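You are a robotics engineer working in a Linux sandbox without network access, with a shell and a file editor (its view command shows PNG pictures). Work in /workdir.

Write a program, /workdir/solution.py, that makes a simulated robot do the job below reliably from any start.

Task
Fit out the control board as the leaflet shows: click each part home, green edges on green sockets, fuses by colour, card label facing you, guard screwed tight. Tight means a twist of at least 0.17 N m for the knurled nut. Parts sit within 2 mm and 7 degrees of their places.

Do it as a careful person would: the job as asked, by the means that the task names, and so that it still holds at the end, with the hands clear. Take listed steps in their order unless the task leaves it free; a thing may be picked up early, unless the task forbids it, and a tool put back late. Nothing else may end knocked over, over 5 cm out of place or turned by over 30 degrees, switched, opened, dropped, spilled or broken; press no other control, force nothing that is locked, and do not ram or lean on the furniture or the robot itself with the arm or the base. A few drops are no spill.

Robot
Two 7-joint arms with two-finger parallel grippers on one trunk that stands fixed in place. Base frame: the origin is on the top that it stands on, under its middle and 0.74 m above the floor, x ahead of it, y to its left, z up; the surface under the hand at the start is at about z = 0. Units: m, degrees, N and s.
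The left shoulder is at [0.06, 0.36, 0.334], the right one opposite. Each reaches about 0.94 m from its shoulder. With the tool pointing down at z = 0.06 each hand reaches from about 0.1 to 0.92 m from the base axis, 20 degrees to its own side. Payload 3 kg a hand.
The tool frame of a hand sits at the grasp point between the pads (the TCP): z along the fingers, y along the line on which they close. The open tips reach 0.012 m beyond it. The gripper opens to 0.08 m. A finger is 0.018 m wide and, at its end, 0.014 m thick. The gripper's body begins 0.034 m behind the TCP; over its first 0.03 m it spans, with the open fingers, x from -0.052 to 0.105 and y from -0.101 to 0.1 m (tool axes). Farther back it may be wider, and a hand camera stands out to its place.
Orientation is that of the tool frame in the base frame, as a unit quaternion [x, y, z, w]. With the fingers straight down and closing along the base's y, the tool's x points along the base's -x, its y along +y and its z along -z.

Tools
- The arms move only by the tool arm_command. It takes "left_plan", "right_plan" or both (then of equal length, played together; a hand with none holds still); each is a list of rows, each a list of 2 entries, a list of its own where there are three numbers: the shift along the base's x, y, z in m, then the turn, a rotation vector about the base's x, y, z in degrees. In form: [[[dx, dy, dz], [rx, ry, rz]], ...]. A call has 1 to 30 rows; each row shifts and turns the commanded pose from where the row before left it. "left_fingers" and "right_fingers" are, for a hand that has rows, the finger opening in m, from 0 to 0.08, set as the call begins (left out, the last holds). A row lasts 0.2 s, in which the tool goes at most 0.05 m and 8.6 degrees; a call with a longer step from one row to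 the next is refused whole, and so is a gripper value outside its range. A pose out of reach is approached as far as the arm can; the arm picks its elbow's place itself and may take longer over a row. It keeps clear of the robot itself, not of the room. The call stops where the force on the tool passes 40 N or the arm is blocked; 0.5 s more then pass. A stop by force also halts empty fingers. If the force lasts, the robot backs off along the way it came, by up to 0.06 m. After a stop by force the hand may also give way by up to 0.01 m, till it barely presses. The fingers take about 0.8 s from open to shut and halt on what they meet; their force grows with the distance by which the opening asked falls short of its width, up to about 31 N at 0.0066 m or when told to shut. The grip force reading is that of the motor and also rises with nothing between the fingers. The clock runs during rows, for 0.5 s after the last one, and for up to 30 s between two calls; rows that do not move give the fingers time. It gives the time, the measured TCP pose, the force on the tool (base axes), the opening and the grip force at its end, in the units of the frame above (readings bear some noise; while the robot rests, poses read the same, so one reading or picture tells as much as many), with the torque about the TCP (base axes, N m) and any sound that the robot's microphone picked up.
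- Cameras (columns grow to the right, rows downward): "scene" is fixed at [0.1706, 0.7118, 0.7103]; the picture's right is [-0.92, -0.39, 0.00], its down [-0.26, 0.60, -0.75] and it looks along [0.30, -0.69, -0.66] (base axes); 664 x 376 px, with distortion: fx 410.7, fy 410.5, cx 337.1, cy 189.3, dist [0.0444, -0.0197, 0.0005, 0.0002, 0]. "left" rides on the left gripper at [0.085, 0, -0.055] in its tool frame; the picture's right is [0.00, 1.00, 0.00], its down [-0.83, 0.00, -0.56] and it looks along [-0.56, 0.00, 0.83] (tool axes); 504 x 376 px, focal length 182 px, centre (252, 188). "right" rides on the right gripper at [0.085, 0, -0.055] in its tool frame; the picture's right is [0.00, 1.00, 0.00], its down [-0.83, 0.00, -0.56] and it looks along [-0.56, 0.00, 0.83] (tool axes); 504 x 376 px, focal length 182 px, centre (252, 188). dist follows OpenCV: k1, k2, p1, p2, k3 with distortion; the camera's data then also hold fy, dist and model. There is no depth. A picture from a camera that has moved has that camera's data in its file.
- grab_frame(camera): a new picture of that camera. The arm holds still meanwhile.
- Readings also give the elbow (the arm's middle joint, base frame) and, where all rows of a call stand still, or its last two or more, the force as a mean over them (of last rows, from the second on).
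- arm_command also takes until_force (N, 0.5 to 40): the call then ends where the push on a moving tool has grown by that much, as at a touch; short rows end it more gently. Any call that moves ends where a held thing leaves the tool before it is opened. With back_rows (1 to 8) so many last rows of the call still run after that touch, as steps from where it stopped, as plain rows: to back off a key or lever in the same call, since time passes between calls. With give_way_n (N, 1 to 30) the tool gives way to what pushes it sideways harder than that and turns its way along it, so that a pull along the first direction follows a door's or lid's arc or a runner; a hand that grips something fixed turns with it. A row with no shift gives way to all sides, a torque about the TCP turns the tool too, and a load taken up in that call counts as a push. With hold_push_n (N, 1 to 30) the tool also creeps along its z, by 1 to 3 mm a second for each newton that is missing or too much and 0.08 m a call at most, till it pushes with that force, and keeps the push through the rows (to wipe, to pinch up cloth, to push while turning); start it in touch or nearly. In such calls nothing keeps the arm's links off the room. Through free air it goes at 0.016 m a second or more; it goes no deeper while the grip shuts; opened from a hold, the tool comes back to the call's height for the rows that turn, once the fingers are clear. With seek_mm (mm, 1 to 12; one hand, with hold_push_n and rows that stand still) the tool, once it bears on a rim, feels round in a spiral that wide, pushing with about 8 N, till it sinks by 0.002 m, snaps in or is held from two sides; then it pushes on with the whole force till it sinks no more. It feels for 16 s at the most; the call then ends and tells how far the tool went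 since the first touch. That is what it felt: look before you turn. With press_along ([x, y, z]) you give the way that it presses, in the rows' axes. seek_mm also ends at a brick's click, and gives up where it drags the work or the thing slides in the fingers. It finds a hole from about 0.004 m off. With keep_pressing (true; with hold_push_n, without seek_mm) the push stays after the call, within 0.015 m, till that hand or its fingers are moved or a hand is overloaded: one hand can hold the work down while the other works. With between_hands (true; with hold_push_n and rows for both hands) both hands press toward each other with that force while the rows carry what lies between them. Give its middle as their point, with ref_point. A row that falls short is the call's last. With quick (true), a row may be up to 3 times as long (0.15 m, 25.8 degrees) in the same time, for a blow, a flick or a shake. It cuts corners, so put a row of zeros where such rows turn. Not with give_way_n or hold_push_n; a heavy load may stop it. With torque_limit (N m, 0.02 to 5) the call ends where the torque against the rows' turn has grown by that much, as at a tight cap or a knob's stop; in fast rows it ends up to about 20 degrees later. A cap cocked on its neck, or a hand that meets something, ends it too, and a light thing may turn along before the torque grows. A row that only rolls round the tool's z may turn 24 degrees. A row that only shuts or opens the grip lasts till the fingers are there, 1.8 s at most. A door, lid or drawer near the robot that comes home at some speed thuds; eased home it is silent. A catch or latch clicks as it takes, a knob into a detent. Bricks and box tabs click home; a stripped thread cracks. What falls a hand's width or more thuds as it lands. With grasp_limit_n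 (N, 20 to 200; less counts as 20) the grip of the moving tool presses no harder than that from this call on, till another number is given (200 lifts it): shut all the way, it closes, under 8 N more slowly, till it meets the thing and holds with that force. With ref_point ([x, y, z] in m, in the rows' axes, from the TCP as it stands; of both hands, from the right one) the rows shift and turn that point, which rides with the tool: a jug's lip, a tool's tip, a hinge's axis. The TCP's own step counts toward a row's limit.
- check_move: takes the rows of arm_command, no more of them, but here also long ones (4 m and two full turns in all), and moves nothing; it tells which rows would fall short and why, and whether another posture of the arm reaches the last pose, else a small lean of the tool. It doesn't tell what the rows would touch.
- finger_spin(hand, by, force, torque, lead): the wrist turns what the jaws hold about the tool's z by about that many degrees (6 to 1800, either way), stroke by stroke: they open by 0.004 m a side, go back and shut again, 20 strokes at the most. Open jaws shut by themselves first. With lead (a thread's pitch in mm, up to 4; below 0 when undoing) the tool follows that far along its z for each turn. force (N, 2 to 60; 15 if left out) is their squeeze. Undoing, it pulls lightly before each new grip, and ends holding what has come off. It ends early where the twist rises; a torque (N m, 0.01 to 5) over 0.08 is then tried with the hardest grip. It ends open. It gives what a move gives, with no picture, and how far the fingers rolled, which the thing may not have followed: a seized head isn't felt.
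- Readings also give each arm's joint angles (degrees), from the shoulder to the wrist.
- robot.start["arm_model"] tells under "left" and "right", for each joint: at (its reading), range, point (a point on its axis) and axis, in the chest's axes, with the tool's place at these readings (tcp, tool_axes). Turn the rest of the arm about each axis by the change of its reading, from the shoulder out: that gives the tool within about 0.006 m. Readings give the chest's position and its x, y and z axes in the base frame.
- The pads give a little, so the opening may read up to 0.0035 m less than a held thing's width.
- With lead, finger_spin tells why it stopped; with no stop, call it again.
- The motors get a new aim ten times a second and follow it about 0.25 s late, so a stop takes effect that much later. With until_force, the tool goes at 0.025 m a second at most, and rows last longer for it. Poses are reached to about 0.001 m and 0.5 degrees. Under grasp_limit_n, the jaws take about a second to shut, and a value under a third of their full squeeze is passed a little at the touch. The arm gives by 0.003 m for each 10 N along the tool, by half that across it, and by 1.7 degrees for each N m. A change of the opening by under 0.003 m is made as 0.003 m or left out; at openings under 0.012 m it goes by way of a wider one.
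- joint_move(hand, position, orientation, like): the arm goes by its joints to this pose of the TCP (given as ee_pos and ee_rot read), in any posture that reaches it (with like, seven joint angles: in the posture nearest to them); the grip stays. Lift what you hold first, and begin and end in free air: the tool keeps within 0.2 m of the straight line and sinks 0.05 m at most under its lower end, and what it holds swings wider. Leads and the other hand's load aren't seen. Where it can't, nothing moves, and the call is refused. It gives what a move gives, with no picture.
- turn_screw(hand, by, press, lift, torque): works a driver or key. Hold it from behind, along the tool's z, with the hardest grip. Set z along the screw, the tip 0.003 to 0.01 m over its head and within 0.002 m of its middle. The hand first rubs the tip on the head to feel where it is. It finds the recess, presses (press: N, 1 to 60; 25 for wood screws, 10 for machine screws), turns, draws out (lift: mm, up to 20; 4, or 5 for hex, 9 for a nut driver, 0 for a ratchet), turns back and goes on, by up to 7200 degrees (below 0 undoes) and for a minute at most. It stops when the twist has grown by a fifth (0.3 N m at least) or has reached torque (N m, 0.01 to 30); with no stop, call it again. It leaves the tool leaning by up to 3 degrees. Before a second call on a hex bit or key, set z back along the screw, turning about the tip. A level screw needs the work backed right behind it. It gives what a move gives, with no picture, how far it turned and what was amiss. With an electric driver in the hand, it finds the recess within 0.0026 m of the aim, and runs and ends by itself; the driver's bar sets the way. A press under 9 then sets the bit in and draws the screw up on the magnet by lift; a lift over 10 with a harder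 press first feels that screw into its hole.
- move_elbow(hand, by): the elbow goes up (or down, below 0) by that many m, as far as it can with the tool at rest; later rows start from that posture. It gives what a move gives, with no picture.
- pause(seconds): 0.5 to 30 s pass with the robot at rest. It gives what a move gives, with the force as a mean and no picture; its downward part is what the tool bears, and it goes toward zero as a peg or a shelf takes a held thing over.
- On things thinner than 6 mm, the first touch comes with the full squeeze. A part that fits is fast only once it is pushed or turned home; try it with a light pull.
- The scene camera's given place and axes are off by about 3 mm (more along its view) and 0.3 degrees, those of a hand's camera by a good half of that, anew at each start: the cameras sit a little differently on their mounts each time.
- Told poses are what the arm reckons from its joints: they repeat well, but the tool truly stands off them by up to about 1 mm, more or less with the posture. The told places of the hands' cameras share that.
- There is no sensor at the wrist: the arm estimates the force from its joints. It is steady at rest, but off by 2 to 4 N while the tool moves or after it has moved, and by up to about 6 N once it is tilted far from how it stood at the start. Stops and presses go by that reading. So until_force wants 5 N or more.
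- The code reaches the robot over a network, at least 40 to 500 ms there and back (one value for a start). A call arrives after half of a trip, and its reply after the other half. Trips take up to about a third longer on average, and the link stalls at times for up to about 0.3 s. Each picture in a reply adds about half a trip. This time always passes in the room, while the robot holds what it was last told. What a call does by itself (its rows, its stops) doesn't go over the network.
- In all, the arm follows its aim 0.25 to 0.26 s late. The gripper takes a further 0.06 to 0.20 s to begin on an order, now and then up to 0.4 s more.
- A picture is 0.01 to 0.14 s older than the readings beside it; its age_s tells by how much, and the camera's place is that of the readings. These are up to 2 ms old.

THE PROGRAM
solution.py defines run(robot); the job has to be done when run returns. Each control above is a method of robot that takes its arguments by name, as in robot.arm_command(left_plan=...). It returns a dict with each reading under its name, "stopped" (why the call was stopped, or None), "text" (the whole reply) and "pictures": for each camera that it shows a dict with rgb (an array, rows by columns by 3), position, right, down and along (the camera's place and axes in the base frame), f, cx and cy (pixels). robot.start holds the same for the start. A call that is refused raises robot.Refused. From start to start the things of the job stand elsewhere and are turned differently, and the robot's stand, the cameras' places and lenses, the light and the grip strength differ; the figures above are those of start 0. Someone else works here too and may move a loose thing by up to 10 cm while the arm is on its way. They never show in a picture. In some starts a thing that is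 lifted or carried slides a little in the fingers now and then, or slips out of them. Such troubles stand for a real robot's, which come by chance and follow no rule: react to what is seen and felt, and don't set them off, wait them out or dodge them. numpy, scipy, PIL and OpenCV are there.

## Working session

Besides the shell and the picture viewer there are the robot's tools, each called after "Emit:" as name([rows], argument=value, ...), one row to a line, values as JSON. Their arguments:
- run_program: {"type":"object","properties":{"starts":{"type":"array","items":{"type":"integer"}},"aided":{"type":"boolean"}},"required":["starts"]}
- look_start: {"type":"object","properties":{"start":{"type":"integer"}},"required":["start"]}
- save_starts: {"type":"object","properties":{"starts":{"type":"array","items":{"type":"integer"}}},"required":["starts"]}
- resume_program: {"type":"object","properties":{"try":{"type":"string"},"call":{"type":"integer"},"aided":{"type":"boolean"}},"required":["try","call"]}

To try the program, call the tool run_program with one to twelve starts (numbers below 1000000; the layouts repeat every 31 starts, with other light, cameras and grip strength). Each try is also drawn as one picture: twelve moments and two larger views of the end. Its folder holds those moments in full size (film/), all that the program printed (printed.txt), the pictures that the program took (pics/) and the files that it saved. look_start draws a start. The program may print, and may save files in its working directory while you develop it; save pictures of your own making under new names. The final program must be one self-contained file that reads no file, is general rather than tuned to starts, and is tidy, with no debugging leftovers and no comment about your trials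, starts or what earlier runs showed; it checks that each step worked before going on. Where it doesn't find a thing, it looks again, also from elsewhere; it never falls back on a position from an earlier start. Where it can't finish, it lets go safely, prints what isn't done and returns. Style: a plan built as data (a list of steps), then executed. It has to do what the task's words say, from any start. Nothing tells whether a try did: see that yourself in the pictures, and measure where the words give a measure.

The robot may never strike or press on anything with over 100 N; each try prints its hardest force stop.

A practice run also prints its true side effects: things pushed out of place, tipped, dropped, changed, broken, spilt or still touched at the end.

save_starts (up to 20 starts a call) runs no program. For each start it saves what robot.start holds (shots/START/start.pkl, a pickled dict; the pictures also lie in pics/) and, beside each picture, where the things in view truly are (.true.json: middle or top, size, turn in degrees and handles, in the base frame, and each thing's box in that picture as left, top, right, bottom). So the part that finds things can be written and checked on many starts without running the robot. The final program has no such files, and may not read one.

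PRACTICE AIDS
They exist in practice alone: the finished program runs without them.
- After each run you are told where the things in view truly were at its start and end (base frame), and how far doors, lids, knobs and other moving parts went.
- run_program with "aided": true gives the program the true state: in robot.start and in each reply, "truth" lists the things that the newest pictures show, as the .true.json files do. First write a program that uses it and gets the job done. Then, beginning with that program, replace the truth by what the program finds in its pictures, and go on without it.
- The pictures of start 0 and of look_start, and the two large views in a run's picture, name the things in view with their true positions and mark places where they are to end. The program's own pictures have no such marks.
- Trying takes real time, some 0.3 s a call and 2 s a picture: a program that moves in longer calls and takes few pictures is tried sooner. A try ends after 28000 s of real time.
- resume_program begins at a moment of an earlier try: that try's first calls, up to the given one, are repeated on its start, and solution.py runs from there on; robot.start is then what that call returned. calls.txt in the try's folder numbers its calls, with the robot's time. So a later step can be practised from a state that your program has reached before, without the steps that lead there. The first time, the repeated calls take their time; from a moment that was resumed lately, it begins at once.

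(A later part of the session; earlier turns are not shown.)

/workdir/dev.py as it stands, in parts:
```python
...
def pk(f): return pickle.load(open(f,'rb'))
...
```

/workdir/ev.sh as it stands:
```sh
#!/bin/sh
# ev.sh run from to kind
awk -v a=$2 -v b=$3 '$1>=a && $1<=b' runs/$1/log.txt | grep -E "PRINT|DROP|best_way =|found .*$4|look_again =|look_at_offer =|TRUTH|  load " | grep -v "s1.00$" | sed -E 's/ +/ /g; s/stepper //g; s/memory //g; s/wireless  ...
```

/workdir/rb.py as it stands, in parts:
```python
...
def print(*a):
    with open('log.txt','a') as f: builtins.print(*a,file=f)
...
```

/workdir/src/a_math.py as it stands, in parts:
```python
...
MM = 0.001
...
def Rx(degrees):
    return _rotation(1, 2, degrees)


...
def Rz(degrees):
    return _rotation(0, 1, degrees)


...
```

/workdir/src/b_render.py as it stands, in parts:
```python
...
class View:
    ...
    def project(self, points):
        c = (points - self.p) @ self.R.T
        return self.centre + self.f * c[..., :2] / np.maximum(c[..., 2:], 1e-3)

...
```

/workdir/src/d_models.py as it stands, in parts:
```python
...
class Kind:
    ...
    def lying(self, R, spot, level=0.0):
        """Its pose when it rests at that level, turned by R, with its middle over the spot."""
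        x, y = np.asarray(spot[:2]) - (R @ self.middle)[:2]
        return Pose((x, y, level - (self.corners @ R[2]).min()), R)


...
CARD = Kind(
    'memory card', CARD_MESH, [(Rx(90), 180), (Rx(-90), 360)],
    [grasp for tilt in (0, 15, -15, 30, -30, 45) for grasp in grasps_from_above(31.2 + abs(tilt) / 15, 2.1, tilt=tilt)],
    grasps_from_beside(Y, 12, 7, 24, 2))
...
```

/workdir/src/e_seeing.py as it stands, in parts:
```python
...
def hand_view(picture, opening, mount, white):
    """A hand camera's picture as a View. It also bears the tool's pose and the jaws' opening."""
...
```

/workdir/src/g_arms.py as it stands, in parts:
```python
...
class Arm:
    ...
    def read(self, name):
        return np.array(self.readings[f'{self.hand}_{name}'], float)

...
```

```bash
cd /workdir && cat src/e_seeing.py
```

```text
# ---------------------------------------------------------------- finding things

TABLE_LOW, TABLE_HIGH = np.array([0.0, -0.60]), np.array([0.72, 0.68])                         # the part that is searched


def table_colour(pictures):
    return np.median(np.vstack([picture['rgb'][:240:4, ::4].reshape(-1, 3) for picture in pictures]), 0)


def hand_view(picture, opening, mount, white):
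    """A hand camera's picture as a View. It also bears the tool's pose and the jaws' opening."""
    u, _, vt = np.linalg.svd([picture['right'], picture['down'], picture['along']])
    R = u @ vt
    tool = Pose(picture['position'], R.T) @ CAMERA.inverse()
    view = View((picture['rgb'] / white).astype(np.float32), picture['position'] + R.T @ mount, R, picture['f'],
                (picture['cx'], picture['cy']), (pads_mesh(opening) + knuckles_mesh(opening)).placed(tool))
    view.tool, view.opening = tool, opening
    return view


def contrast(view, others):
    """How each pixel differs from the bare table round it, in opponent colours, and where nothing is in the way."""
    clear = ~covered(view, view.blocker + others, 4)
    table = np.ones_like(view.image)
    for tint, low, high, sigma in ((0.16, 0.5, 1.5, 40), (0.10, 0.72, 1.13, 14)):
        ratio = view.image / table
        plain = np.ptp(ratio, axis=2) / ratio.mean(2).clip(0.05) < tint
        weight = (clear & plain & (ratio.mean(2) > low) & (ratio.mean(2) < high)).astype(np.float32)[..., None]
        sums = cv2.resize(blurred(shrunk(np.dstack([view.image * weight, weight]), 4), sigma / 4), tuple(view.size))
        table = (sums[..., :3] + 0.02 * table) / (sums[..., 3:] + 0.02)
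    return (view.image / table - 1) @ OPPONENT.T * clear[..., None], clear


def discount(view, known):
    """Notes what lies behind any small part in the picture, and takes what that accounts for off its contrast."""
    labels = view.render(known, view.whole)
    colours = np.zeros((labels.max() + 1, 3), np.float32)
    for label in np.unique(labels[view.clear & (labels > 0)]):
        colours[label] = np.median(view.seen[view.clear & (labels == label)], 0)
    view.behind, kernel = colours[labels], np.ones((3, 3), np.uint8)
    view.odd = view.seen - view.seen.clip(cv2.erode(view.behind, kernel), cv2.dilate(view.behind, kernel))


def sampled(image, pixels):
    pixels = (pixels - 0.5).astype(np.float32)
    return cv2.remap(image, pixels[..., 0], pixels[..., 1], cv2.INTER_LINEAR)


def best_first(things):
    return sorted(things, key=lambda thing: -thing.merit)


def at_rest(kind, spot, level=0.0, step=18):
    """The kind in each of its rests and turns, lying at that level over the spot."""
    return [Thing(kind, kind.lying(Rz(yaw) @ rest, spot, level)) for rest, period in kind.rests for yaw in range(0, period, step)]


def tumbled(kind, spot):
    """The kind in every attitude in which it may come to lie on other things, with its middle at the spot."""
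    if kind is GUARD:
        turns = [Rz(yaw) @ Ry(pitch) for yaw in range(0, 180, 6) for pitch in range(-21, 22, 7)]
    else:
        turns = [Rz(yaw) @ Ry(tilt) @ Rz(roll) for yaw in range(0, 360, 24) for tilt in range(0, 181, 30)
                 for roll in range(0, 360 if tilt % 180 and kind is not NUT else 1, 30 if 30 < tilt < 150 else 45)]
    return [Thing(kind, Pose(spot - R @ kind.middle, R)) for R in turns]


def matches(view, guesses, reach, fine=2):
    """Each of the guesses, which share a spot, at its best place within reach of that; the best first."""
    width, reach = np.array([0.007, reach]) * view.f / norm(view.p - guesses[0].middle)
    reach = int(reach) + 1
    odd = (view.odd - blurred(view.odd, width)) * view.clear[..., None]
    odd = cv2.copyMakeBorder(odd, reach, reach, reach, reach, cv2.BORDER_CONSTANT)
    found = []
    for thing in guesses:
        mesh, middle = thing.mesh, thing.middle
        low, high = window = view.window(mesh, int(1.5 * width))
        if (high - low).min() < 5:
            continue
        colours = (expected_colours(mesh) - 1) @ OPPONENT.T - view.behind[low[1]:high[1], low[0]:high[0]].mean((0, 1))
        colours[0] = 0
        template = shrunk(np.take(colours, view.render(mesh, window, fine), axis=0), fine)
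        template = blurred(template, LENS_BLUR) - blurred(template, width)
        around = odd[low[1]:high[1] + 2 * reach, low[0]:high[0] + 2 * reach]
        _, overlap, _, place = cv2.minMaxLoc(cv2.matchTemplate(around, template, cv2.TM_CCORR))
        energy = float((template ** 2).sum()) + 1e-6
        gain = np.clip(overlap / energy, 0.5, 1.2)
        moved = view.point_at(view.project(middle) + np.array(place) - reach, middle[2])
        found.append(Thing(thing.kind, thing.pose.shifted(moved - middle), amount=gain * (2 * overlap - gain * energy)))
    return best_first(found)


GREENS = [MATERIALS.index('green'), MATERIALS.index('mint')]
LYING = (8, 8, 0.5, 15)                 # how far a fit may go: mm along x, y, z, then degrees about z, x, y
LEANING = (8, 8, 4, 15, 12, 12)


def refined(views, thing, spread=LYING, scales=(1.6, 1.0, 0.6, 0.6), fine=3, context=NOTHING):
    """The thing fitted to the pictures."""
    middle = thing.middle
    pixel = min(norm(view.p - middle) / view.f for view in views)
    turn = np.degrees(pixel / np.linalg.norm(thing.kind.corners - thing.kind.middle, axis=1).max())

    def posed(x):
        R = turn_by(np.r_[x[4:], 0]) @ Rz(x[3]) if len(x) > 4 else Rz(x[3])
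        return Pose(middle + x[:3] * MM, R) @ thing.pose.shifted(-middle)

    steps = np.array([pixel / MM] * 3 + [turn] * 3)[:len(spread)] * 0.6
    x, share, amount = fit_model(views, lambda x: thing.kind.mesh.placed(posed(x)), spread, steps, scales, fine, context)
    return Thing(thing.kind, posed(x), share, amount)


def refined_in_hand(view, load, context=NOTHING):
    """The load, which can only slide and swing between the pads, fitted to its own hand's picture."""
    bare = View(view.image, view.p, view.R, view.f, view.centre, knuckles_mesh(view.opening).placed(view.tool))
    context += pads_mesh(view.opening).placed(view.tool)
    swing = np.degrees(0.4 * MM / np.linalg.norm(load.pose @ load.kind.corners, axis=1).max())

    def fitted(guess, scales, fine):
        def posed(x):
            return Pose(x[:3] * MM, Ry(x[3])) @ guess

        x, share, amount = fit_model([bare], lambda x: load.kind.mesh.placed(view.tool @ posed(x)), (1, 0.3, 1.3, 1),
                                     np.array([0.4, 0.4, 0.4, swing]), scales, fine, context)
        return Thing(load.kind, posed(x), share, amount)

    across = unit(np.cross(Y, load.middle - CAMERA.p))
    rough = [fitted(load.pose.shifted(across * slide * MM), (1.6, 1.0), 2) for slide in (0, -2, 2, -4, 4, -6.5, 6.5)]
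    best = max(rough, key=lambda fit: fit.share - 10 * norm(fit.middle - load.middle))
    return fitted(best.pose, (1.0, 0.6, 0.6), 3)


def mark_fit(view, thing):
    """How well the picture bears out the thing's marks: a green and a black edge, or a light label."""
    mesh = thing.mesh
    window = view.window(mesh, 1)
    if (window[1] - window[0]).min() < 3:
        return 0.0
    materials = view.render(mesh + Mesh(view.blocker.quads, 0 * view.blocker.labels), window, 2) // 6
    red, green, blue = view.crop(window).transpose(2, 0, 1)
    if thing.kind is CARD:
        wanted, seen = np.float32(materials == MATERIALS.index('label')), green - 0.7
    else:
        wanted = np.isin(materials, GREENS) - np.float32(materials == MATERIALS.index('black'))
        seen = (green - np.maximum(red, blue)) / (green + 0.1) - 0.15
    return float((shrunk(wanted, 2) * seen.clip(-0.15, 0.15)).sum())


def turned_about(thing):
    return replace(thing, pose=thing.pose @ Pose(R=Rz(180)))


def is_turned_about(views, thing, evidence):
    """Whether the pictures show the thing's marks on the other side than its pose has them."""
    keyed = thing.kind in (DRIVER, MODULE, CARD)
    return keyed and sum(mark_fit(view, turned_about(thing)) - mark_fit(view, thing) for view in views) > evidence


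def right_way_round(views, thing, evidence=2):
    return turned_about(thing) if is_turned_about(views, thing, evidence) else thing


def colours_agree(views, thing):
    """Whether the pictures have the thing's own tints where it lies, rather than those of what is behind it."""
    tints = ((expected_colours(thing.mesh) - 1) @ OPPONENT.T)[:, 1:]
    with_it = without = 0
    for view in views:
        labels = view.render(thing.mesh, view.whole)
        seen = view.seen[labels > 0, 1:]
        with_it += norm(seen - tints[labels[labels > 0]])
        without += norm(seen - view.behind[labels > 0, 1:])
    return with_it < 0.75 * without


def distinct(things, count):
    """The first few of the things that aren't near copies of one before them."""
    kept = []
    for thing in things:
        if not any(other.kind is thing.kind and norm(turn_between(other.pose.R, thing.pose.R)) < 25
                   and norm(other.middle - thing.middle) < 0.012 for other in kept):
            kept.append(thing)
        if len(kept) == count:
            break
    return kept


def best_views(views, point, count):
    """The pictures that show the point largest, with nothing of the hand before it."""
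    def shows(view):
        u, v = view.project(point).astype(int)
        return 8 < u < view.size[0] - 8 and 8 < v < view.size[1] - 8 and view.clear[v - 6:v + 7, u - 6:u + 7].all()

    return sorted(filter(shows, views), key=lambda view: norm(view.p - point))[:count]


def find_leaflet(views, others):
    """The leaflet's pose, from the red pictures printed on it; the other things' red doesn't count."""
    y, z = np.meshgrid(np.arange(-203, 210, 14), np.arange(7, 306, 14))
    red = np.any([(abs(y - py) < wide / 2) & (abs(z - pz) < high / 2) for py, pz, wide, high in LEAFLET_PICTURES], 0)
    points = LEAFLET_FACE @ (np.stack([0 * y, y, z], -1).reshape(-1, 3) * MM)
    weights = red.ravel() - red.mean()
    maps = []
    for view in views:
        redness = (view.image[..., 0] - view.image[..., 1:].max(2)) / (view.image[..., 0] + 0.2)
        maps.append(np.clip(redness * 6 - 0.5, 0, 1) * ~covered(view, view.blocker + others, 3))
    best = np.array([[0.60, 0.05, 0.0]])
    for spans, counts, sigma, keep in (((0.1, 0.45, 24), (11, 31, 9), 4, 25), ((0.012, 0.015, 3), (5, 3, 3), 2, 4),
                                       ((0.004, 0.008, 1.5), (5, 5, 5), 1.5, 1)):
        around = list(itertools.product(*[np.linspace(-s, s, n) for s, n in zip(spans, counts)]))
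        tries = (best[:, None] + around).reshape(-1, 3)
        world = (points @ Rz(tries[:, 2]).transpose(0, 2, 1) + (tries * [1, 1, 0])[:, None]).astype(np.float32)
        scores = sum(sampled(blurred(red_map, sigma), view.project(world)) @ weights for view, red_map in zip(views, maps))
        best = tries[np.argsort(-scores)[:keep]]
    return Pose(best[0] * [1, 1, 0], Rz(best[0, 2]))


def pixel_grid(view):
    return np.dstack(np.meshgrid(*map(np.arange, view.size))) + 0.5


def plan_view(views):
    """The pictures merged into one from straight above, two millimetres to the pixel."""
    size = np.round((TABLE_HIGH - TABLE_LOW)[::-1] / 0.002).astype(int)
    middle = (TABLE_HIGH + TABLE_LOW) / 2
    plan = View(np.zeros((size[1], size[0], 3), np.float32), np.r_[middle, 20.0], np.array([[0, 1.0, 0], [1, 0, 0], [0, 0, -1]]),
                20 / 0.002, size / 2)
    points = plan.point_at(pixel_grid(plan), 0.007)
    layers = np.array([sampled(view.odd, view.project(points)) for view in views])
    weights = np.array([(sampled(view.clear.astype(np.float32), view.project(points)) > 0.99)
                        / np.linalg.norm(points - view.p, axis=2) ** 6 for view in views])
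    plan.seen = ((layers * weights[..., None]).sum(0) / (weights.sum(0)[..., None] + 1e-9)).astype(np.float32)
    plan.clear = weights.sum(0) > 0
    discount(plan, NOTHING)
    return plan


def find_large(views, plan, kind, step):
    """The one board, rack or guard anywhere on the table."""
    guesses = matches(plan, at_rest(kind, plan.p, step=step), 0.64, fine=1)
    fits = [refined(near, guess, scales=(2.5, 1.5, 0.8, 0.6), fine=2) for guess in distinct(guesses, 4)
            if (near := best_views(views, guess.middle, 2))]
    return max(fits, key=lambda thing: thing.share, default=None)


def coloured(view):
    return np.hypot(view.seen[..., 1], view.seen[..., 2]) > 0.13


def covered(view, mesh, margin):
    return grown(view.render(mesh, view.whole) > 0, margin)


def small_spots(view, mask):
    """The middles of the mask's patches that have about the size of a part."""
    merged = cv2.morphologyEx(mask.astype(np.uint8), cv2.MORPH_CLOSE, np.ones((3, 3), np.uint8))
    _, _, stats, middles = cv2.connectedComponentsWithStats(merged)
    spots = []
    for (_, _, wide, high, area), middle in zip(stats[1:], middles[1:]):
        spot = view.point_at(middle + 0.5, 0.007)
        pixel = norm(spot - view.p) / view.f / MM
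        if area * pixel ** 2 > 35 and max(wide, high) * pixel < 62:
            spots.append(spot)
    return spots


def lying_or_leaning(views, thing, context):
    """The thing fitted to the pictures, with another tilt and height only if that explains them much better."""
    lying = refined(views, thing, LYING, (0.8, 0.6), context=context)
    leaning = refined(views, lying, LEANING, (1.2, 0.8, 0.8, 0.6), context=context)
    return leaning if leaning.amount > 1.1 * lying.amount else lying


def recognised(views, kinds, spot, level, context, reach=0.012):
    """What lies at the spot, and how: pairs of pictures suggest poses, until all of them bear one out."""
    fits = []
    for first in range(0, len(views), 2):
        pair, rough = views[first:first + 2], []
        for kind in kinds:
            found = [distinct(matches(view, at_rest(kind, spot, level), reach), 4) for view in pair]
            rough += [refined(pair, guess, LEANING if level else LYING, (1.2, 0.8), 2, context)
                      for guess in distinct(itertools.chain(*zip(*found)), 3 if len(kinds) > 1 else 5)]
        fits += [refined(views, fit, LYING, (0.8, 0.6, 0.6), 3, context) for fit in distinct(best_first(rough), 3)]
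        if any(fit.share > 0.6 for fit in fits):
            break
    return right_way_round(views, best_first(fits)[0]) if fits else None


def tinted(colours, kind):
    """Where the colours have one of the kind's own tints; for the card, where they are black."""
    strength = np.hypot(colours[..., 1], colours[..., 2])
    if kind is CARD:
        return (colours[..., 0] < -0.5) & (strength < 0.08)
    tints = [(OPPONENT @ COLOURS[MATERIALS[material]])[1:] for material in np.unique(kind.mesh.labels // 6)]
    return np.any([colours[..., 1:] @ unit(tint) > np.maximum(0.1, 0.87 * strength) for tint in tints if norm(tint) > 0.2], 0)


def stray_spots(views, kind, places, count):
    """The points over the places where most pictures have the kind's tints and the known things don't account for them."""
    points, size = places[:, None] + np.arange(0.004, 0.08, 0.004)[:, None] * Z, np.ptp(kind.corners, axis=0).max()
    votes = seeing = 0
    for view in views:
        new = tinted(view.seen, kind) & view.clear & ~grown(tinted(view.behind, kind), 2)
        pixels = view.project(points)
        votes += np.sqrt(sampled(blurred(np.float32(new), 0.2 * size * view.f / view.p[2]), pixels))
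        seeing += sampled(np.float32(view.clear), pixels)
    votes, points, spots = (votes / (seeing + 1.5)).ravel(), points.reshape(-1, 3), []
    while len(spots) < count and votes.max() > 0.15:
        spots.append(points[votes.argmax()])
        votes[np.linalg.norm((points - spots[-1]) * [1, 1, 0.3], axis=1) < 0.8 * size] = 0
    return spots


def found_tumbled(views, kind, spot, context):
    """The kind fitted to the pictures near the spot, however it lies there."""
    reach = np.ptp(kind.corners, axis=0).max() / 3
    found = [distinct(matches(view, tumbled(kind, spot), reach), 5) for view in views[:3]]
    rough = [refined(views[:3], guess, LEANING, (2.0, 1.4, 1.0, 0.8), 2, context) for guess in distinct(itertools.chain(*zip(*found)), 10)]
    fits = [refined(views, fit, LEANING, (1.2, 0.8, 0.6, 0.6), 3, context) for fit in distinct(best_first(rough), 3)]
    return right_way_round(views, best_first(fits)[0]) if fits else None


def card_in_rack(views, rack):
    """The rack, turned so that its long slot is where a card fits the pictures best, and the card upright in it."""
    near, found = best_views(views, rack.middle, 4), []
    for holder in (rack, turned_about(rack)):
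        card = Thing(CARD, holder.pose @ CARD_IN_RACK)
        card = turned_about(card) if card.pose.R[0, 1] < 0 else card
        fit = refined(near, card, scales=(0.8, 0.6), context=holder.mesh)
        card = turned_about(card) if is_turned_about(views, fit, 2) else card
        found.append((holder, replace(card, share=fit.share, amount=fit.amount)))
    return max(found, key=lambda pair: pair[1].amount)
```

```bash
cd /workdir && ./ev.sh 039_start248 645 850 card 200; echo; ./ev.sh 039_start262 615 760 card 200; echo; ./ev.sh 039_start270 780 1040 card 200
```

```text
647 load [-0.6 0.1 -0.3] sw-0.3 s0.65
647 TRUTH card [0.286, 0.027, 0.065] -90.0 0 err [-0.4 0.6 0.2]
649 DROP card
650 PRINT card: the card slipped (forced)
692 found card[300.1 35.8 21.9]h91 up[ 0.01 0.79 -0.61] s0.61
692 best_way = Way(957 left card[300.1 35.8 21.9]h91 up[ 0.01 0.79 -0.61] s0.61 w24.2 meet None aside [346.6 -90.8 20.4]y31 l45,27)
698 look_again = card[298.3 34.8 22.8]h91 up[ 0.01 0.79 -0.61] s0.18
698 TRUTH card [0.297, 0.035, 0.023] -90.0 56 err [1.3 -0.2 -0.2]
714 best_way = Way(139 left card[340.0 -80.0 1.1]h-149 up[ 0. 1. -0.] s1.00 w24.0 meet [439.8 262.4 108.3]y-179 l-134,-1 aside None)
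719 look_again = card[340.8 -82.8 1.1]h-150 up[ 0. 1. -0.] s0.92
719 TRUTH card [0.341, -0.082, 0.001] 31.0 90 err [-0.2 -0.8 0.1]
728 load [-0.5 0.0 -0.1] sw1.0 s0.52
728 TRUTH card [0.44, 0.251, 0.119] 180.0 134 err [0.0 -1.2 0.5]
733 look_at_offer = card[439.6 251.4 120.4]h-0 up[-0.01 0.73 0.68] s0.50
733 TRUTH card [0.44, 0.251, 0.119] 180.0 134 err [-0.4 0.4 1.4]
746 load [-0.5 0.1 1.1] sw0.2 s0.69
746 TRUTH card [0.285, 0.028, 0.065] 90.0 180 err [-0.2 -0.6 -1.1]
769 load [-0.8 0.1 1.1] sw-0.1 s0.67
769 TRUTH card [0.285, 0.028, 0.066] 90.0 180 err [0.2 0.2 -0.8]
789 load [-0.5 0.1 0.9] sw0.0 s0.70
789 TRUTH card [0.285, 0.028, 0.066] 90.0 180 err [0.4 0.5 -0.3]
803 PRINT card: the card does not click home
818 best_way = Way(99 left card[440.0 60.0 16.0]h0 up[0. 0. 1.] s1.00 w2.1 meet None aside None)
823 look_again = card[440.2 59.9 16.0]h-1 up[0. 0. 1.] s0.83
831 load [-0.8 0.1 0.3] sw-0.1 s0.67
831 TRUTH card [0.286, 0.029, 0.065] 90.0 180 err [-0.2 -1.3 -0.9]
838 load [-0.3 0.1 -0.0] sw0.1 s0.68
838 TRUTH card [0.285, 0.029, 0.065] 90.0 180 err [0.4 0.1 -0.2]

618 DROP card
619 PRINT card: the card slipped (forced)
661 found card[274.8 -55.8 1.1]h100 up[0. 1. 0.] s0.87
661 best_way = Way(125 left card[274.8 -55.8 1.1]h100 up[0. 1. 0.] s0.87 w24.0 meet [440.2 262.4 178.3]y179 l-134,1 aside None)
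667 look_again = card[274.5 -54.9 1.1]h100 up[0. 1. 0.] s0.92
667 TRUTH card [0.274, -0.056, 0.001] -80.0 90 err [0.5 1.1 0.1]
678 load [0.1 -0.0 -1.3] sw-0.4 s0.36
678 TRUTH card [0.44, 0.251, 0.19] 180.0 134 err [-0.0 1.4 -0.2]
685 look_at_offer = card[439.9 250.9 188.5]h-0 up[0.01 0.71 0.7 ] s0.65
685 TRUTH card [0.44, 0.251, 0.19] 180.0 134 err [-0.1 -0.1 -1.5]
698 load [-0.6 0.3 -1.1] sw0.5 s0.37
698 TRUTH card [0.284, 0.079, 0.067] 90.0 180 err [0.6 0.4 -0.2]
720 load [-1.9 0.1 -0.7] sw-0.0 s0.40
720 TRUTH card [0.285, 0.077, 0.066] 90.0 180 err [-0.1 2.4 -0.8]
740 load [-1.4 0.2 -1.4] sw-0.0 s0.36
740 TRUTH card [0.285, 0.076, 0.067] 90.0 180 err [0.1 1.5 -1.0]
755 PRINT card: the card does not click home

780 load [0.1 0.0 0.8] sw0.2 s0.22
780 TRUTH card [0.285, 0.128, 0.066] -90.0 0 err [0.2 1.1 -0.7]
782 DROP card
783 PRINT card: the card slipped (forced)
826 found card[271.0 54.3 1.5]h0 up[0. 1. 0.] s0.91
826 best_way = Way(1208 left card[271.0 54.3 1.5]h0 up[0. 1. 0.] s0.91 w24.0 meet None aside [364.0 -140.1 1.1]y-90 l1,-90)
832 look_again = card[271.1 53.9 2.1]h0 up[0. 1. 0.] s0.83
832 TRUTH card [0.271, 0.054, 0.001] -180.0 90 err [0.1 -0.1 1.1]
846 best_way = Way(103 left card[380.0 -140.0 1.1]h90 up[0. 1. 0.] s1.00 w24.0 meet [439.8 262.4 108.3]y-179 l-134,-1 aside None)
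849 look_again = card[379.7 -139.0 1.1]h90 up[0. 1. 0.] s0.87
849 TRUTH card [0.38, -0.14, 0.001] -90.0 90 err [-0.3 1.0 0.1]
859 load [-0.4 0.1 -0.3] sw-1.3 s0.36
859 TRUTH card [0.44, 0.252, 0.119] 180.0 134 err [0.4 -0.5 0.9]
864 look_at_offer = card[439.9 251.3 120.4]h0 up[-0.01 0.7 0.71] s0.41
864 TRUTH card [0.44, 0.252, 0.119] 180.0 134 err [-0.1 -0.7 1.4]
877 load [0.5 0.1 1.6] sw-0.5 s0.67
877 TRUTH card [0.286, 0.128, 0.064] 90.0 180 err [0.4 1.0 0.2]
898 load [0.5 0.1 1.8] sw-0.3 s0.72
898 TRUTH card [0.286, 0.127, 0.066] 90.0 179 err [-0.2 1.4 -0.3]
919 load [0.9 0.1 1.4] sw-0.4 s0.72
919 TRUTH card [0.285, 0.128, 0.067] 90.0 180 err [0.4 1.0 -0.4]
938 PRINT card: the card does not click home
941 PRINT the card slipped out of the right hand
968 found card[392.6 -31.5 1.1]h47 up[0. 1. 0.] s0.78
968 best_way = Way(110 left card[392.6 -31.5 1.1]h47 up[0. 1. 0.] s0.78 w24.0 meet [439.8 262.4 108.3]y-179 l-134,-1 aside None)
974 look_again = card[393.5 -30.3 1.5]h47 up[0. 1. 0.] s0.89
974 TRUTH card [0.393, -0.031, 0.001] 47.0 90 err [0.5 0.7 0.5]
984 load [-0.2 0.1 -1.5] sw-0.7 s0.34
984 TRUTH card [0.44, 0.251, 0.121] 0.0 46 err [0.6 0.9 0.5]
989 look_at_offer = card[439.7 250.8 121.0]h0 up[-0.01 0.71 0.7 ] s0.48
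989 TRUTH card [0.44, 0.251, 0.12] 0.0 46 err [-0.3 -0.2 1.0]
1778.1 [-0.1 0.1 0.9] sw0.0 s0.67
1778.1 card [0.285, 0.129, 0.066] -90.0 0 err [1.0 -0.4 -0.7]
1798.3 = Way(18 right guard[471.9 -62.9 4.8]h111 up[0. 0. 1.] s0.78 w37.6 meet None aside None)
1805.4 = guard[471.0 -62.4 5.0]h111 up[0. 0. 1.] s0.70
1805.4 driver guard [0.472, -0.063, 0.005] -69.0 0 err [-1.0 0.6 0.0]
1817.3 [1.0 -0.0 -0.6] sw-0.3 s0.47
1817.3 driver guard [0.343, 0.19, 0.089] -90.0 0 err [0.3 0.2 0.6]
1832.0 = Way(119 right knurled nut[495.8 175.0 7.2]h-1 up[0. 0. 1.] s0.70 w24.6 meet None aside None)
1837.5 = knurled nut[494.9 175.0 7.2]h-4 up[0. 0. 1.] s0.62
1837.5 knurled nut [0.495, 0.175, 0.007] -88.0 0 err [-0.1 -0.0 0.1]
```

```bash
cd /workdir && cat dev.py | head -20; cat > tmp/v3.py <<'E'
exec(open('/workdir/dev.py').read())
ims=[]
for run,n,spot,h in (('039_start262',667,(.2745,-.0549),-80),('039_start248',719,(.3408,-.0828),30),('039_start270',849,(.3797,-.139),-90),('039_start270',974,(.3935,-.0303),47)):
    p=pk(f'/workdir/runs/{run}/p{n:04d}.pkl'); v=hand_view(p,0.036,np.zeros(3),np.full(3,255.))
    pose=CARD.lying(Rz(h)@Rx(90),spot)
    x,z=np.meshgrid(np.arange(-18,18,0.125),np.arange(38,-6,-0.125))
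    pts=pose@(np.stack([x,-1.1+0*x,z],-1).reshape(-1,3)*MM)
    px=(v.project(pts).reshape(*x.shape,2)-0.5).astype(np.float32)
    im=cv2.remap(np.array(p['rgb']),px[...,0],px[...,1],cv2.INTER_CUBIC); ims.append(im)
    print(run,n,np.round(im[::8,100:190].mean((1,2))).astype(int).tolist())
cv2.imwrite('/workdir/tmp/v.png',np.hstack(ims)[...,::-1])
E
./py tmp/v3.py
```

```text
import pickle,glob,time,sys,json
sys.path.insert(0,"/workdir")
for _f in sorted(glob.glob('/workdir/src/[a-z]_*.py')): exec(compile(open(_f).read(),_f,'exec'))
np.set_printoptions(precision=3,suppress=True,linewidth=170)
def pk(f): return pickle.load(open(f,'rb'))
_M={}
def calib(s,c):
    if (s,c) not in _M:
        P=[pk(f'/workdir/sv/{s}/x_s{k}{c}.pkl') for k in range(4)]; _M[s,c]=mount_shift(P),table_colour(P)
    return _M[s,c]
def hand_of(d): return min(('left','right'),key=lambda h:norm(np.array(d['reads'][h+'_ee_pos'])-d['position']))
def vw(f,s=2):
    d=pk(f); h=hand_of(d); return hand_view(d,d['reads'][h+'_opening'],*calib(s,h[0]))
def truth(s):
    o=[]
    for n in('s1r','s2r','s0r','s3r','s1l','s2l','s0l','s3l'):
        for t in pk(f'/workdir/sv/{s}/x_{n}.pkl')['truth']:
            if not any(t['centre']==u['centre'] for u in o): o.append(t)
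    return o
def u8(x): return np.clip(x*140,0,255).astype(np.uint8)[:,:,::-1].copy()
039_start262 667 [103, 99, 97, 98, 98, 62, 19, 20, 24, 25, 24, 23, 23, 24, 24, 23, 24, 24, 24, 24, 23, 23, 23, 23, 23, 23, 23, 24, 25, 25, 24, 25, 26, 26, 25, 25, 22, 25, 50, 82, 101, 101, 101, 102]
039_start248 719 [75, 75, 75, 75, 72, 68, 69, 76, 52, 12, 19, 29, 26, 26, 26, 27, 27, 27, 27, 27, 27, 27, 27, 27, 27, 27, 27, 27, 27, 27, 26, 26, 26, 26, 26, 26, 26, 26, 26, 26, 24, 22, 38, 70]
039_start270 849 [105, 102, 98, 94, 91, 91, 91, 52, 13, 16, 18, 18, 18, 19, 19, 19, 19, 19, 19, 19, 19, 19, 19, 19, 19, 19, 19, 19, 19, 19, 19, 19, 19, 19, 18, 18, 18, 19, 16, 17, 36, 88, 96, 90]
039_start270 974 [107, 114, 74, 36, 24, 29, 29, 29, 29, 30, 30, 30, 30, 30, 30, 31, 31, 31, 31, 31, 32, 32, 31, 31, 32, 32, 32, 31, 31, 31, 30, 30, 28, 26, 46, 44, 49, 76, 85, 81, 85, 88, 90, 91]
```

View /workdir/tmp/v.png

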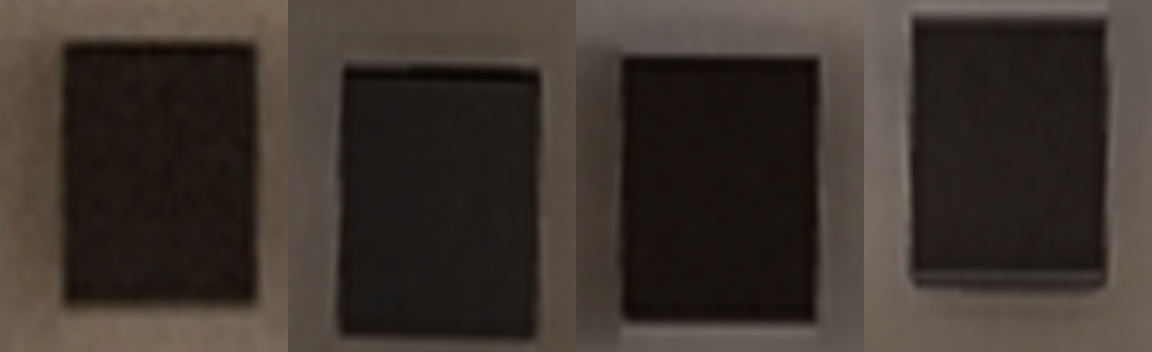

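```bash
cd /workdir && wc -l src/* && cat build.sh && cat src/i_work.py
```

```text
    96 src/a_math.py
   253 src/b_render.py
    51 src/c_space.py
   227 src/d_models.py
   333 src/e_seeing.py
   188 src/f_table.py
   331 src/g_arms.py
   276 src/h_planning.py
   391 src/i_work.py
  2146 total
#!/bin/sh
# build.sh [extra files]: src + extras -> solution.py
cd /workdir; cat src/[a-z]_*.py "$@" > solution.py; (cd tmp && python -c "import runpy; runpy.run_path('../solution.py')['run']") && wc -l solution.py; python -m pyflakes solution.py 2>/dev/null | head


# ---------------------------------------------------------------- the work

LOOKOUTS = [                    # camera places (x, y to the hand's own side, z), for a first and for a further look
    [(0.40, 0.42, 0.38), (0.40, 0.15, 0.38), (0.26, 0.15, 0.27), (0.27, 0.42, 0.27)],
    [(0.44, 0.28, 0.39), (0.33, 0.28, 0.25), (0.33, 0.06, 0.25), (0.22, 0.20, 0.23)]]
TRIES = 8
PITCH = 1 * MM                  # of the studs' thread
TWIST = 0.2                     # N m: a little more than a tight nut has to bear


def lookout(hand, x, y, z):
    """The tool's pose in which the hand's camera looks straight down from that place."""
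    axes = Ry(34.2) @ DOWN
    return Pose((x, y * SIDES[hand], z) - axes @ CAMERA.p, axes)


class Fitter:
    """Carries out the steps with both arms."""

    def __init__(self, robot):
        readings = dict(robot.start)
        self.arms = {hand: Arm(robot, readings, hand) for hand in SIDES}
        self.table = Table()
        self.planner = Planner(self.table)
        self.looks = 0          # how many sets of lookouts the present knowledge comes from

    # getting about

    def go_to(self, arm, posture):
        """Swings the arm to the posture by a clear route, and tells whether it got there."""
        blocks = self.table.blocks() + TABLE_TOP + self.arms[OTHER[arm.hand]].blocks()
        way = route(arm.hand, arm.joints, posture, arm.balls(), blocks)
        for station in way:
            before = arm.joints
            if not arm.swing(station):
                arm.swing(before)
                return False
        return bool(way)

    def travel(self, arm, goal, fingers=None, then=()):
        """Takes the hand through free air to the goal, in a posture in which it can go on through the poses."""
        chain = easy_chain(arm.hand, [goal, *then])
        if fingers and abs(arm.opening - fingers) > 2 * MM:
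            arm.set_fingers(fingers)
        if chain is not None and not self.go_to(arm, chain[0]):
            self.go_to(arm, easiest(postures(arm.hand, lookout(arm.hand, *LOOKOUTS[0][0]))))
            self.go_to(arm, chain[0])
        if not arm.is_at(goal) or (then and not arm.can_follow(then)):
            self.planner.bar(arm.hand, goal)
            raise Unreachable(f'the {arm.hand} hand does not get to {np.round(goal.p, 2)}')

    def rest(self, arm):
        if not arm.is_at(rest_pose(arm.hand), 0.02):
            self.travel(arm, rest_pose(arm.hand))

    def clear_for(self, arm):
        self.rest(self.arms[OTHER[arm.hand]])

    # looking

    def survey(self, wanted):
        """Looks the table over from above; when called again at once, from further places too."""
        views = []
        self.looks = min(self.looks + 1, len(LOOKOUTS))
        for arm in sorted(self.arms.values(), key=lambda arm: arm.is_at(rest_pose(arm.hand), 0.02)):
            pictures = []
            for place in itertools.chain(*LOOKOUTS[:self.looks]):
                with contextlib.suppress(Unreachable):
                    self.travel(arm, lookout(arm.hand, *place), 0.08)
                    pictures.append(arm.picture())
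            if len(pictures) > 2:
                arm.mount, arm.white = mount_shift(pictures), table_colour(pictures)
            views += [hand_view(picture, arm.opening, arm.mount, arm.white) for picture in pictures]
            self.rest(arm)
        self.table.survey(views, wanted)
        self.planner.known.clear()

    def look_again(self, arm, thing):
        seen = self.table.seen_again(arm.look(), thing)
        if not seen:
            raise Lost(f'the {thing.kind.name} is no longer where it was')
        self.table.loose[self.table.loose.index(thing)] = seen
        return seen

    # taking, passing and putting down

    def fetch(self, step):
        """Gets a part of the step's kind into a hand that can seat it, and gives that arm."""
        for _ in range(10):
            way = self.planner.best_way(step)
            if not way:
                self.planner.barred.clear()
                raise Lost(f'no {step.kind.name} is found within reach')
            arm = self.arms[way.hand]
            if not self.take(arm, way.thing, way.grasp):
                continue
            if not way.in_place:
                lifted = arm.pose.raised(LIFT)
                arm.follow(line(arm.pose, lifted, 0.005) + line(lifted, lifted.backed(HOVER), 0.015))
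            if way.aside:
                self.put_down(arm, way.aside)
            else:
                return self.pass_on(arm, way) if way.meeting else arm
        raise Setback(f'the {step.kind.name} does not come to hand')

    def take(self, arm, thing, grasp):
        """Takes hold of the thing, unless the hand doesn't get there or a closer look shows it lying otherwise."""
        hover, *onward = approach(thing.pose @ grasp.pose)
        self.clear_for(arm)
        try:
            self.travel(arm, hover, grasp.width + SPARE, onward)
        except Unreachable:
            return False
        seen = self.look_again(arm, thing)
        if norm(seen.middle - thing.middle) > 0.006 or norm(turn_between(seen.pose.R, thing.pose.R)) > 10:
            return False
        grasp = self.planner.eased(seen, grasp) or grasp
        tool = seen.pose @ grasp.pose
        arm.follow(line(arm.pose, tool.backed(0.04), 0.012) + line(tool.backed(0.04), tool.backed(0.025)))
        if not (self.reach_in(arm, tool, seen) and arm.pinch(grasp)):
            self.planner.bar(arm.hand, tool)
            arm.move_to(tool.backed(HOVER))
            raise Lost(f'the {arm.hand} hand did not get hold of the {thing.kind.name}')
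        self.table.loose.remove(seen)
        arm.hold(seen.kind, grasp, seen.pose.R)
        return True

    def reach_in(self, arm, tool, thing):
        """Lowers the open fingers round the thing, down to its support if that is close. Tells if they got there."""
        tips = carried(hand_balls(round(arm.opening / MM)), [tool])
        if clearances(tips, self.table.blocks(thing) + TABLE_TOP)[0] > 1.2 * MM:
            arm.feel_to(tool)
        elif not (arm.feel_to(tool.raised(0.002)) or arm.feel_to(tool.raised(-0.0045))):
            arm.move_to(tool)
        return arm.is_at(tool)

    def put_down(self, arm, pose):
        """Sets the load down at the pose; again and at a slant, if the jaws then find it hanging on a pad."""
        tool = pose @ arm.load.pose.inverse()
        self.travel(arm, tool.backed(HOVER).raised(LIFT), then=[tool.raised(LIFT), tool])
        self.table.loose.append(Thing(arm.load.kind, arm.load.kind.settled(pose)))
        for slant in (0, -10, 10, -15, 15, -10, 10):
            slanted = tool @ Pose(R=Ry(slant))
            arm.move_to(slanted.raised(0.010), 0.015)
            arm.feel_to(slanted.raised(-0.004))
            arm.release(SPARE)
            arm.move_to(tool.backed(0.04), 0.015)
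            if not arm.pinch(arm.grasp):
                break
        arm.move_to(tool.backed(HOVER))

    def pass_on(self, giver, way):
        """Holds the load out for the other hand to take, and gives that arm."""
        taker, second = self.arms[OTHER[giver.hand]], way.second
        offered = way.meeting @ way.grasp.pose
        self.travel(giver, offered, then=[offered.backed(HOVER)])
        giver.inspect_load(giver.look())
        tool = giver.held.pose @ second.pose
        self.travel(taker, tool.backed(0.045), second.width + SPARE, [tool])
        try:
            seen = self.look_at_offer(taker, giver)
            tool = Pose(seen.middle - giver.held.middle) @ tool
            taker.move_to(tool.backed(0.018), 0.012)
            if not (taker.feel_to(tool) or taker.is_at(tool, 0.0015)):
                taker.feel_to(tool)
            if not (taker.is_at(tool, 0.0025) and taker.pinch(second)):
                self.planner.bar(taker.hand, tool)
                raise Setback(f'the {taker.hand} hand did not get hold of the {seen.kind.name}')
        except Setback:
            taker.move_to(tool.backed(HOVER), 0.015)
            raise
        taker.hold(seen.kind, second, UPRIGHT)
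        giver.release(SPARE)
        giver.move_to(giver.pose.backed(HOVER), 0.015)
        self.rest(giver)
        return taker

    def look_at_offer(self, taker, giver):
        """The part that the giver holds out, as the taker's camera shows it."""
        pads = pads_mesh(giver.opening).placed(giver.pose)
        return refined([taker.look()], giver.held, (2, 2, 2, 0.5), (2.0, 1.2, 0.8, 0.6), context=pads)

    # seating

    def aim(self, arm, step):
        """Hovers over the step's place, looks at it and at the load, and gives the tool's pose with the part home."""
        effort, seat = self.planner.seating(arm.hand, arm.load.pose, arm.grasp.width, step)
        if effort == NEVER:
            raise Setback(f'the {arm.hand} hand does not reach the place')
        home = self.table.board.pose @ seat @ arm.load.pose.inverse()
        self.travel(arm, home.raised(step.rim + 0.02), then=[home])
        view = arm.look()
        seated = joined(*[thing.mesh for thing in self.table.seated])
        hidden = View(view.image, view.p, view.R, view.f, view.centre, view.blocker + arm.held.mesh + seated)
        board = refined([hidden], self.table.board, (3, 3, 1.5, 1), (1.6, 1.0, 0.6, 0.6), 2)
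        arm.inspect_load(view, board.mesh + seated)
        if is_turned_about([view], arm.held, 15):
            raise Setback(f'the {step.kind.name} is held the wrong way round')
        return board.pose @ seat @ arm.load.pose.inverse()

    def lower(self, arm, home, step):
        """Lowers the load until it bears on something, and tells how far it then is above home."""
        above = home.raised(step.rim + 0.005)
        if arm.pose.p[2] < above.p[2]:
            arm.shift(Z * (above.p[2] - arm.pose.p[2]), 0.005)
        arm.move_to(above, 0.008)
        if arm.feel_to(home.raised(-0.003)):
            arm.bear_down(6)
        return arm.pose.p[2] - home.p[2]

    def gauge(self, arm, step):
        """Like aim, whose picture leaves open how far off the load is along the line of sight: setting it on the rim tells."""
        home = self.aim(arm, step)
        self.lower(arm, (home @ arm.load.pose).turned(Rz(step.skew)) @ arm.load.pose.inverse(), step)
        touched = arm.pose.p[2] - step.rim
        if abs(touched - home.p[2]) > 0.002:
            arm.shift(Z * 0.01, 0.005)
            home = self.aim(arm, step)
        sight = home.R @ (CAMERA.p - arm.load.pose.p)
        return home.shifted(sight * np.clip(touched - home.p[2], -0.004, 0.004) / sight[2])

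    def leave(self, arm, step):
        """Lets go of the seated load and lifts the hand off."""
        self.table.seated.append(Thing(step.kind, self.table.board.pose @ step.seat))
        arm.release(0.008)
        arm.shift(Z * 0.05, 0.015)

    def click_home(self, arm, step):
        arm.clicked = False
        for radius in (1.2, 2.5, 3.5):
            home = self.gauge(arm, step)
            if self.lower(arm, home, step) > step.rim - MM:
                arm.bear_down(10, seek_mm=radius)
            if arm.pose.p[2] - home.p[2] < step.rim - MM and self.press(arm, home):
                return self.leave(arm, step)
            arm.shift(Z * 0.02, 0.005)
        raise Setback(f'the {step.kind.name} does not click home')

    def press(self, arm, home):
        """Presses straight down, harder and harder, until the load has clicked and bears firmly, and then eases off."""
        start, given = arm.force, np.zeros(3)
        for _ in range(14):
            if arm.force[2] > (13 if arm.clicked else 32) or arm.pose.p[2] < home.p[2] - 0.007:
                break
            shift = np.r_[(arm.force - start)[:2] * 0.1, max((arm.force[2] - 35) * 0.3, -2)] * MM
            given += shift
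            if arm.play([[shift.tolist(), STILL[1]], STILL]):
                return arm.clicked
        if arm.force[2] > 6:
            arm.shift(np.r_[-given[:2], (arm.force[2] - 3) * 0.3 * MM], 0.005)
        return arm.clicked

    def lay_on(self, arm, step):
        for _ in range(3):
            home = self.aim(arm, step)
            if self.lower(arm, home, step) > 0.004:
                arm.bear_down(8, seek_mm=3.5)
            if arm.pose.p[2] - home.p[2] < 0.003:
                return self.leave(arm, step)
            arm.shift(Z * 0.02, 0.005)
        raise Setback(f'the {step.kind.name} does not go down over the posts')

    def screw_on(self, arm, step):
        """Starts the nut on its stud and runs it down until it is tight."""
        _, start, sweep = self.planner.stroke(arm.hand, step)
        for _ in range(3):
            if self.table.is_at_place(arm.held, step):
                seat = Pose(np.r_[arm.held.pose.p[:2], step.seat.p[2]])
                arm.bear_down(6)
            else:
                home = self.gauge(arm, step)
                seat = home @ arm.load.pose
                self.lower(arm, home, step)
            if self.start_thread(arm, sweep):
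                break
            arm.shift(Z * 0.02, 0.005)
        else:
            raise Setback('the nut does not take on its stud')
        arm.load = None
        try:
            self.run_down(arm, Pose(seat.p + Z * arm.grasp.pose.p[2], start), step.rim, sweep)
        finally:
            arm.release(SPARE)
            arm.shift(Z * 0.05, 0.015)
        self.table.seated.append(Thing(NUT, seat))

    def start_thread(self, arm, sweep):
        """Turns the held nut about its own axis, and tells whether it then withstands a light pull."""
        nut, grip = arm.held.pose, arm.load.pose.inverse()
        arm.follow([nut.turned(Rz(-turn)).raised(-PITCH * turn / 360) @ grip for turn in np.arange(7.5, sweep + 1, 7.5)])
        before = arm.pose
        arm.shift(Z * 0.005, 0.002)
        holds = arm.pose.p[2] - before.p[2] < 1.5 * MM
        if holds:
            arm.shift(Z * -0.004)
        return holds

    def run_down(self, arm, low, height, sweep):
        """Turns the nut down its stud, and on until it resists at once twice running. Then the pads slip on it."""
        sink, firm = PITCH * sweep / 360, []
        for above in np.arange(height - sink, 0, -sink):
            self.grip_again(arm, low.raised(above))
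            arm.roll(-sweep, min(sink, above))
        while firm[-2:] != [True, True]:
            if len(firm) == 16:
                raise Lost('the nut does not get tight')
            self.grip_again(arm, low)
            firm.append(bool(arm.roll(-sweep, torque_limit=TWIST)) and arm.rolled_from(low) < 45)
        for _ in range(5):
            self.grip_again(arm, low)
            arm.roll(-min(sweep, 135))

    def grip_again(self, arm, tool):
        arm.release(SPARE)
        arm.roll(arm.rolled_from(tool), -1.5 * MM)
        arm.move_to(tool)
        arm.set_fingers(0)

    # the whole job

    def get_rid(self, arm):
        """Puts the load down on a free spot, or else on whatever is below it."""
        for _ in range(4):
            with contextlib.suppress(Unreachable):
                return self.put_down(arm, self.planner.spare_pose(arm))
        arm.feel_to(arm.pose.raised(-arm.pose.p[2]))
        arm.release(SPARE)
        arm.shift(Z * HOVER, 0.015)
        raise Lost(f'the {arm.hand} hand has set its load down where it was')

    def recover(self):
        """Puts down whatever is held, and takes both hands out of the way."""
        for arm in sorted(self.arms.values(), key=lambda arm: bool(arm.load)):
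            try:
                if arm.load:
                    self.get_rid(arm)
            except Lost as setback:
                print(setback)
                self.looks = 0
            with contextlib.suppress(Unreachable):
                self.rest(arm)

    def carry_out(self, step, wanted):
        """Does one step, with fresh looks and further tries where it goes wrong, and tells whether it is done."""
        look = not self.looks
        for _ in range(TRIES):
            try:
                if look:
                    self.survey(wanted)
                step.action(self, self.fetch(step), step)
                return True
            except Setback as setback:
                print(f'{step.name}: {setback}')
                self.recover()
                look = isinstance(setback, Lost) or not self.looks
        return False


@dataclass
class Step:
    name: str
    kind: Kind
    seat: Pose          # the part's place in the board's frame
    rim: float          # how far above that it first meets the board
    action: callable
    skew: float = 20    # the turn with which it can't go in


ACROSS = Rz(-90)        # green edges toward the green sockets, and the card's label toward the robot
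PLAN = [
    *[Step(f'driver {name}', DRIVER, at(0, y, 17.1, ACROSS), 6 * MM, Fitter.click_home)
      for name, y in zip(('E1', 'E0', 'Z', 'Y', 'X'), DRIVER_YS)],
    Step('blue fuse', BLUE_FUSE, at(FRONT_X, BLUE_Y, 16.6, ACROSS), 6.4 * MM, Fitter.click_home),
    Step('yellow fuse', YELLOW_FUSE, at(FRONT_X, YELLOW_Y, 16.6, ACROSS), 6.4 * MM, Fitter.click_home),
    Step('wireless module', MODULE, at(FRONT_X, MODULE_Y, 17.1, ACROSS), 6 * MM, Fitter.click_home),
    Step('memory card', CARD, at(FRONT_X, CARD_Y, 14.9, ACROSS), 13.7 * MM, Fitter.click_home),
    Step('guard', GUARD, at(0, 0, 46, ACROSS), 16 * MM, Fitter.lay_on),
    *[Step(f'{name} nut', NUT, at(0, y, 56), 6 * MM, Fitter.screw_on, 0) for name, y in (('right', -POST_Y), ('left', POST_Y))]]


def run(robot):
    fitter = Fitter(robot)
    for arm in fitter.arms.values():
        arm.shift((min(0.5 - arm.pose.p[0], 0), 0, max(0.36 - arm.pose.p[2], 0)), 0.03)
    for done, step in enumerate(PLAN):
        if not fitter.carry_out(step, [later.kind for later in PLAN[done:]]):
            print('Not done:', ', '.join(later.name for later in PLAN[done:]))
            break
    fitter.recover()
```

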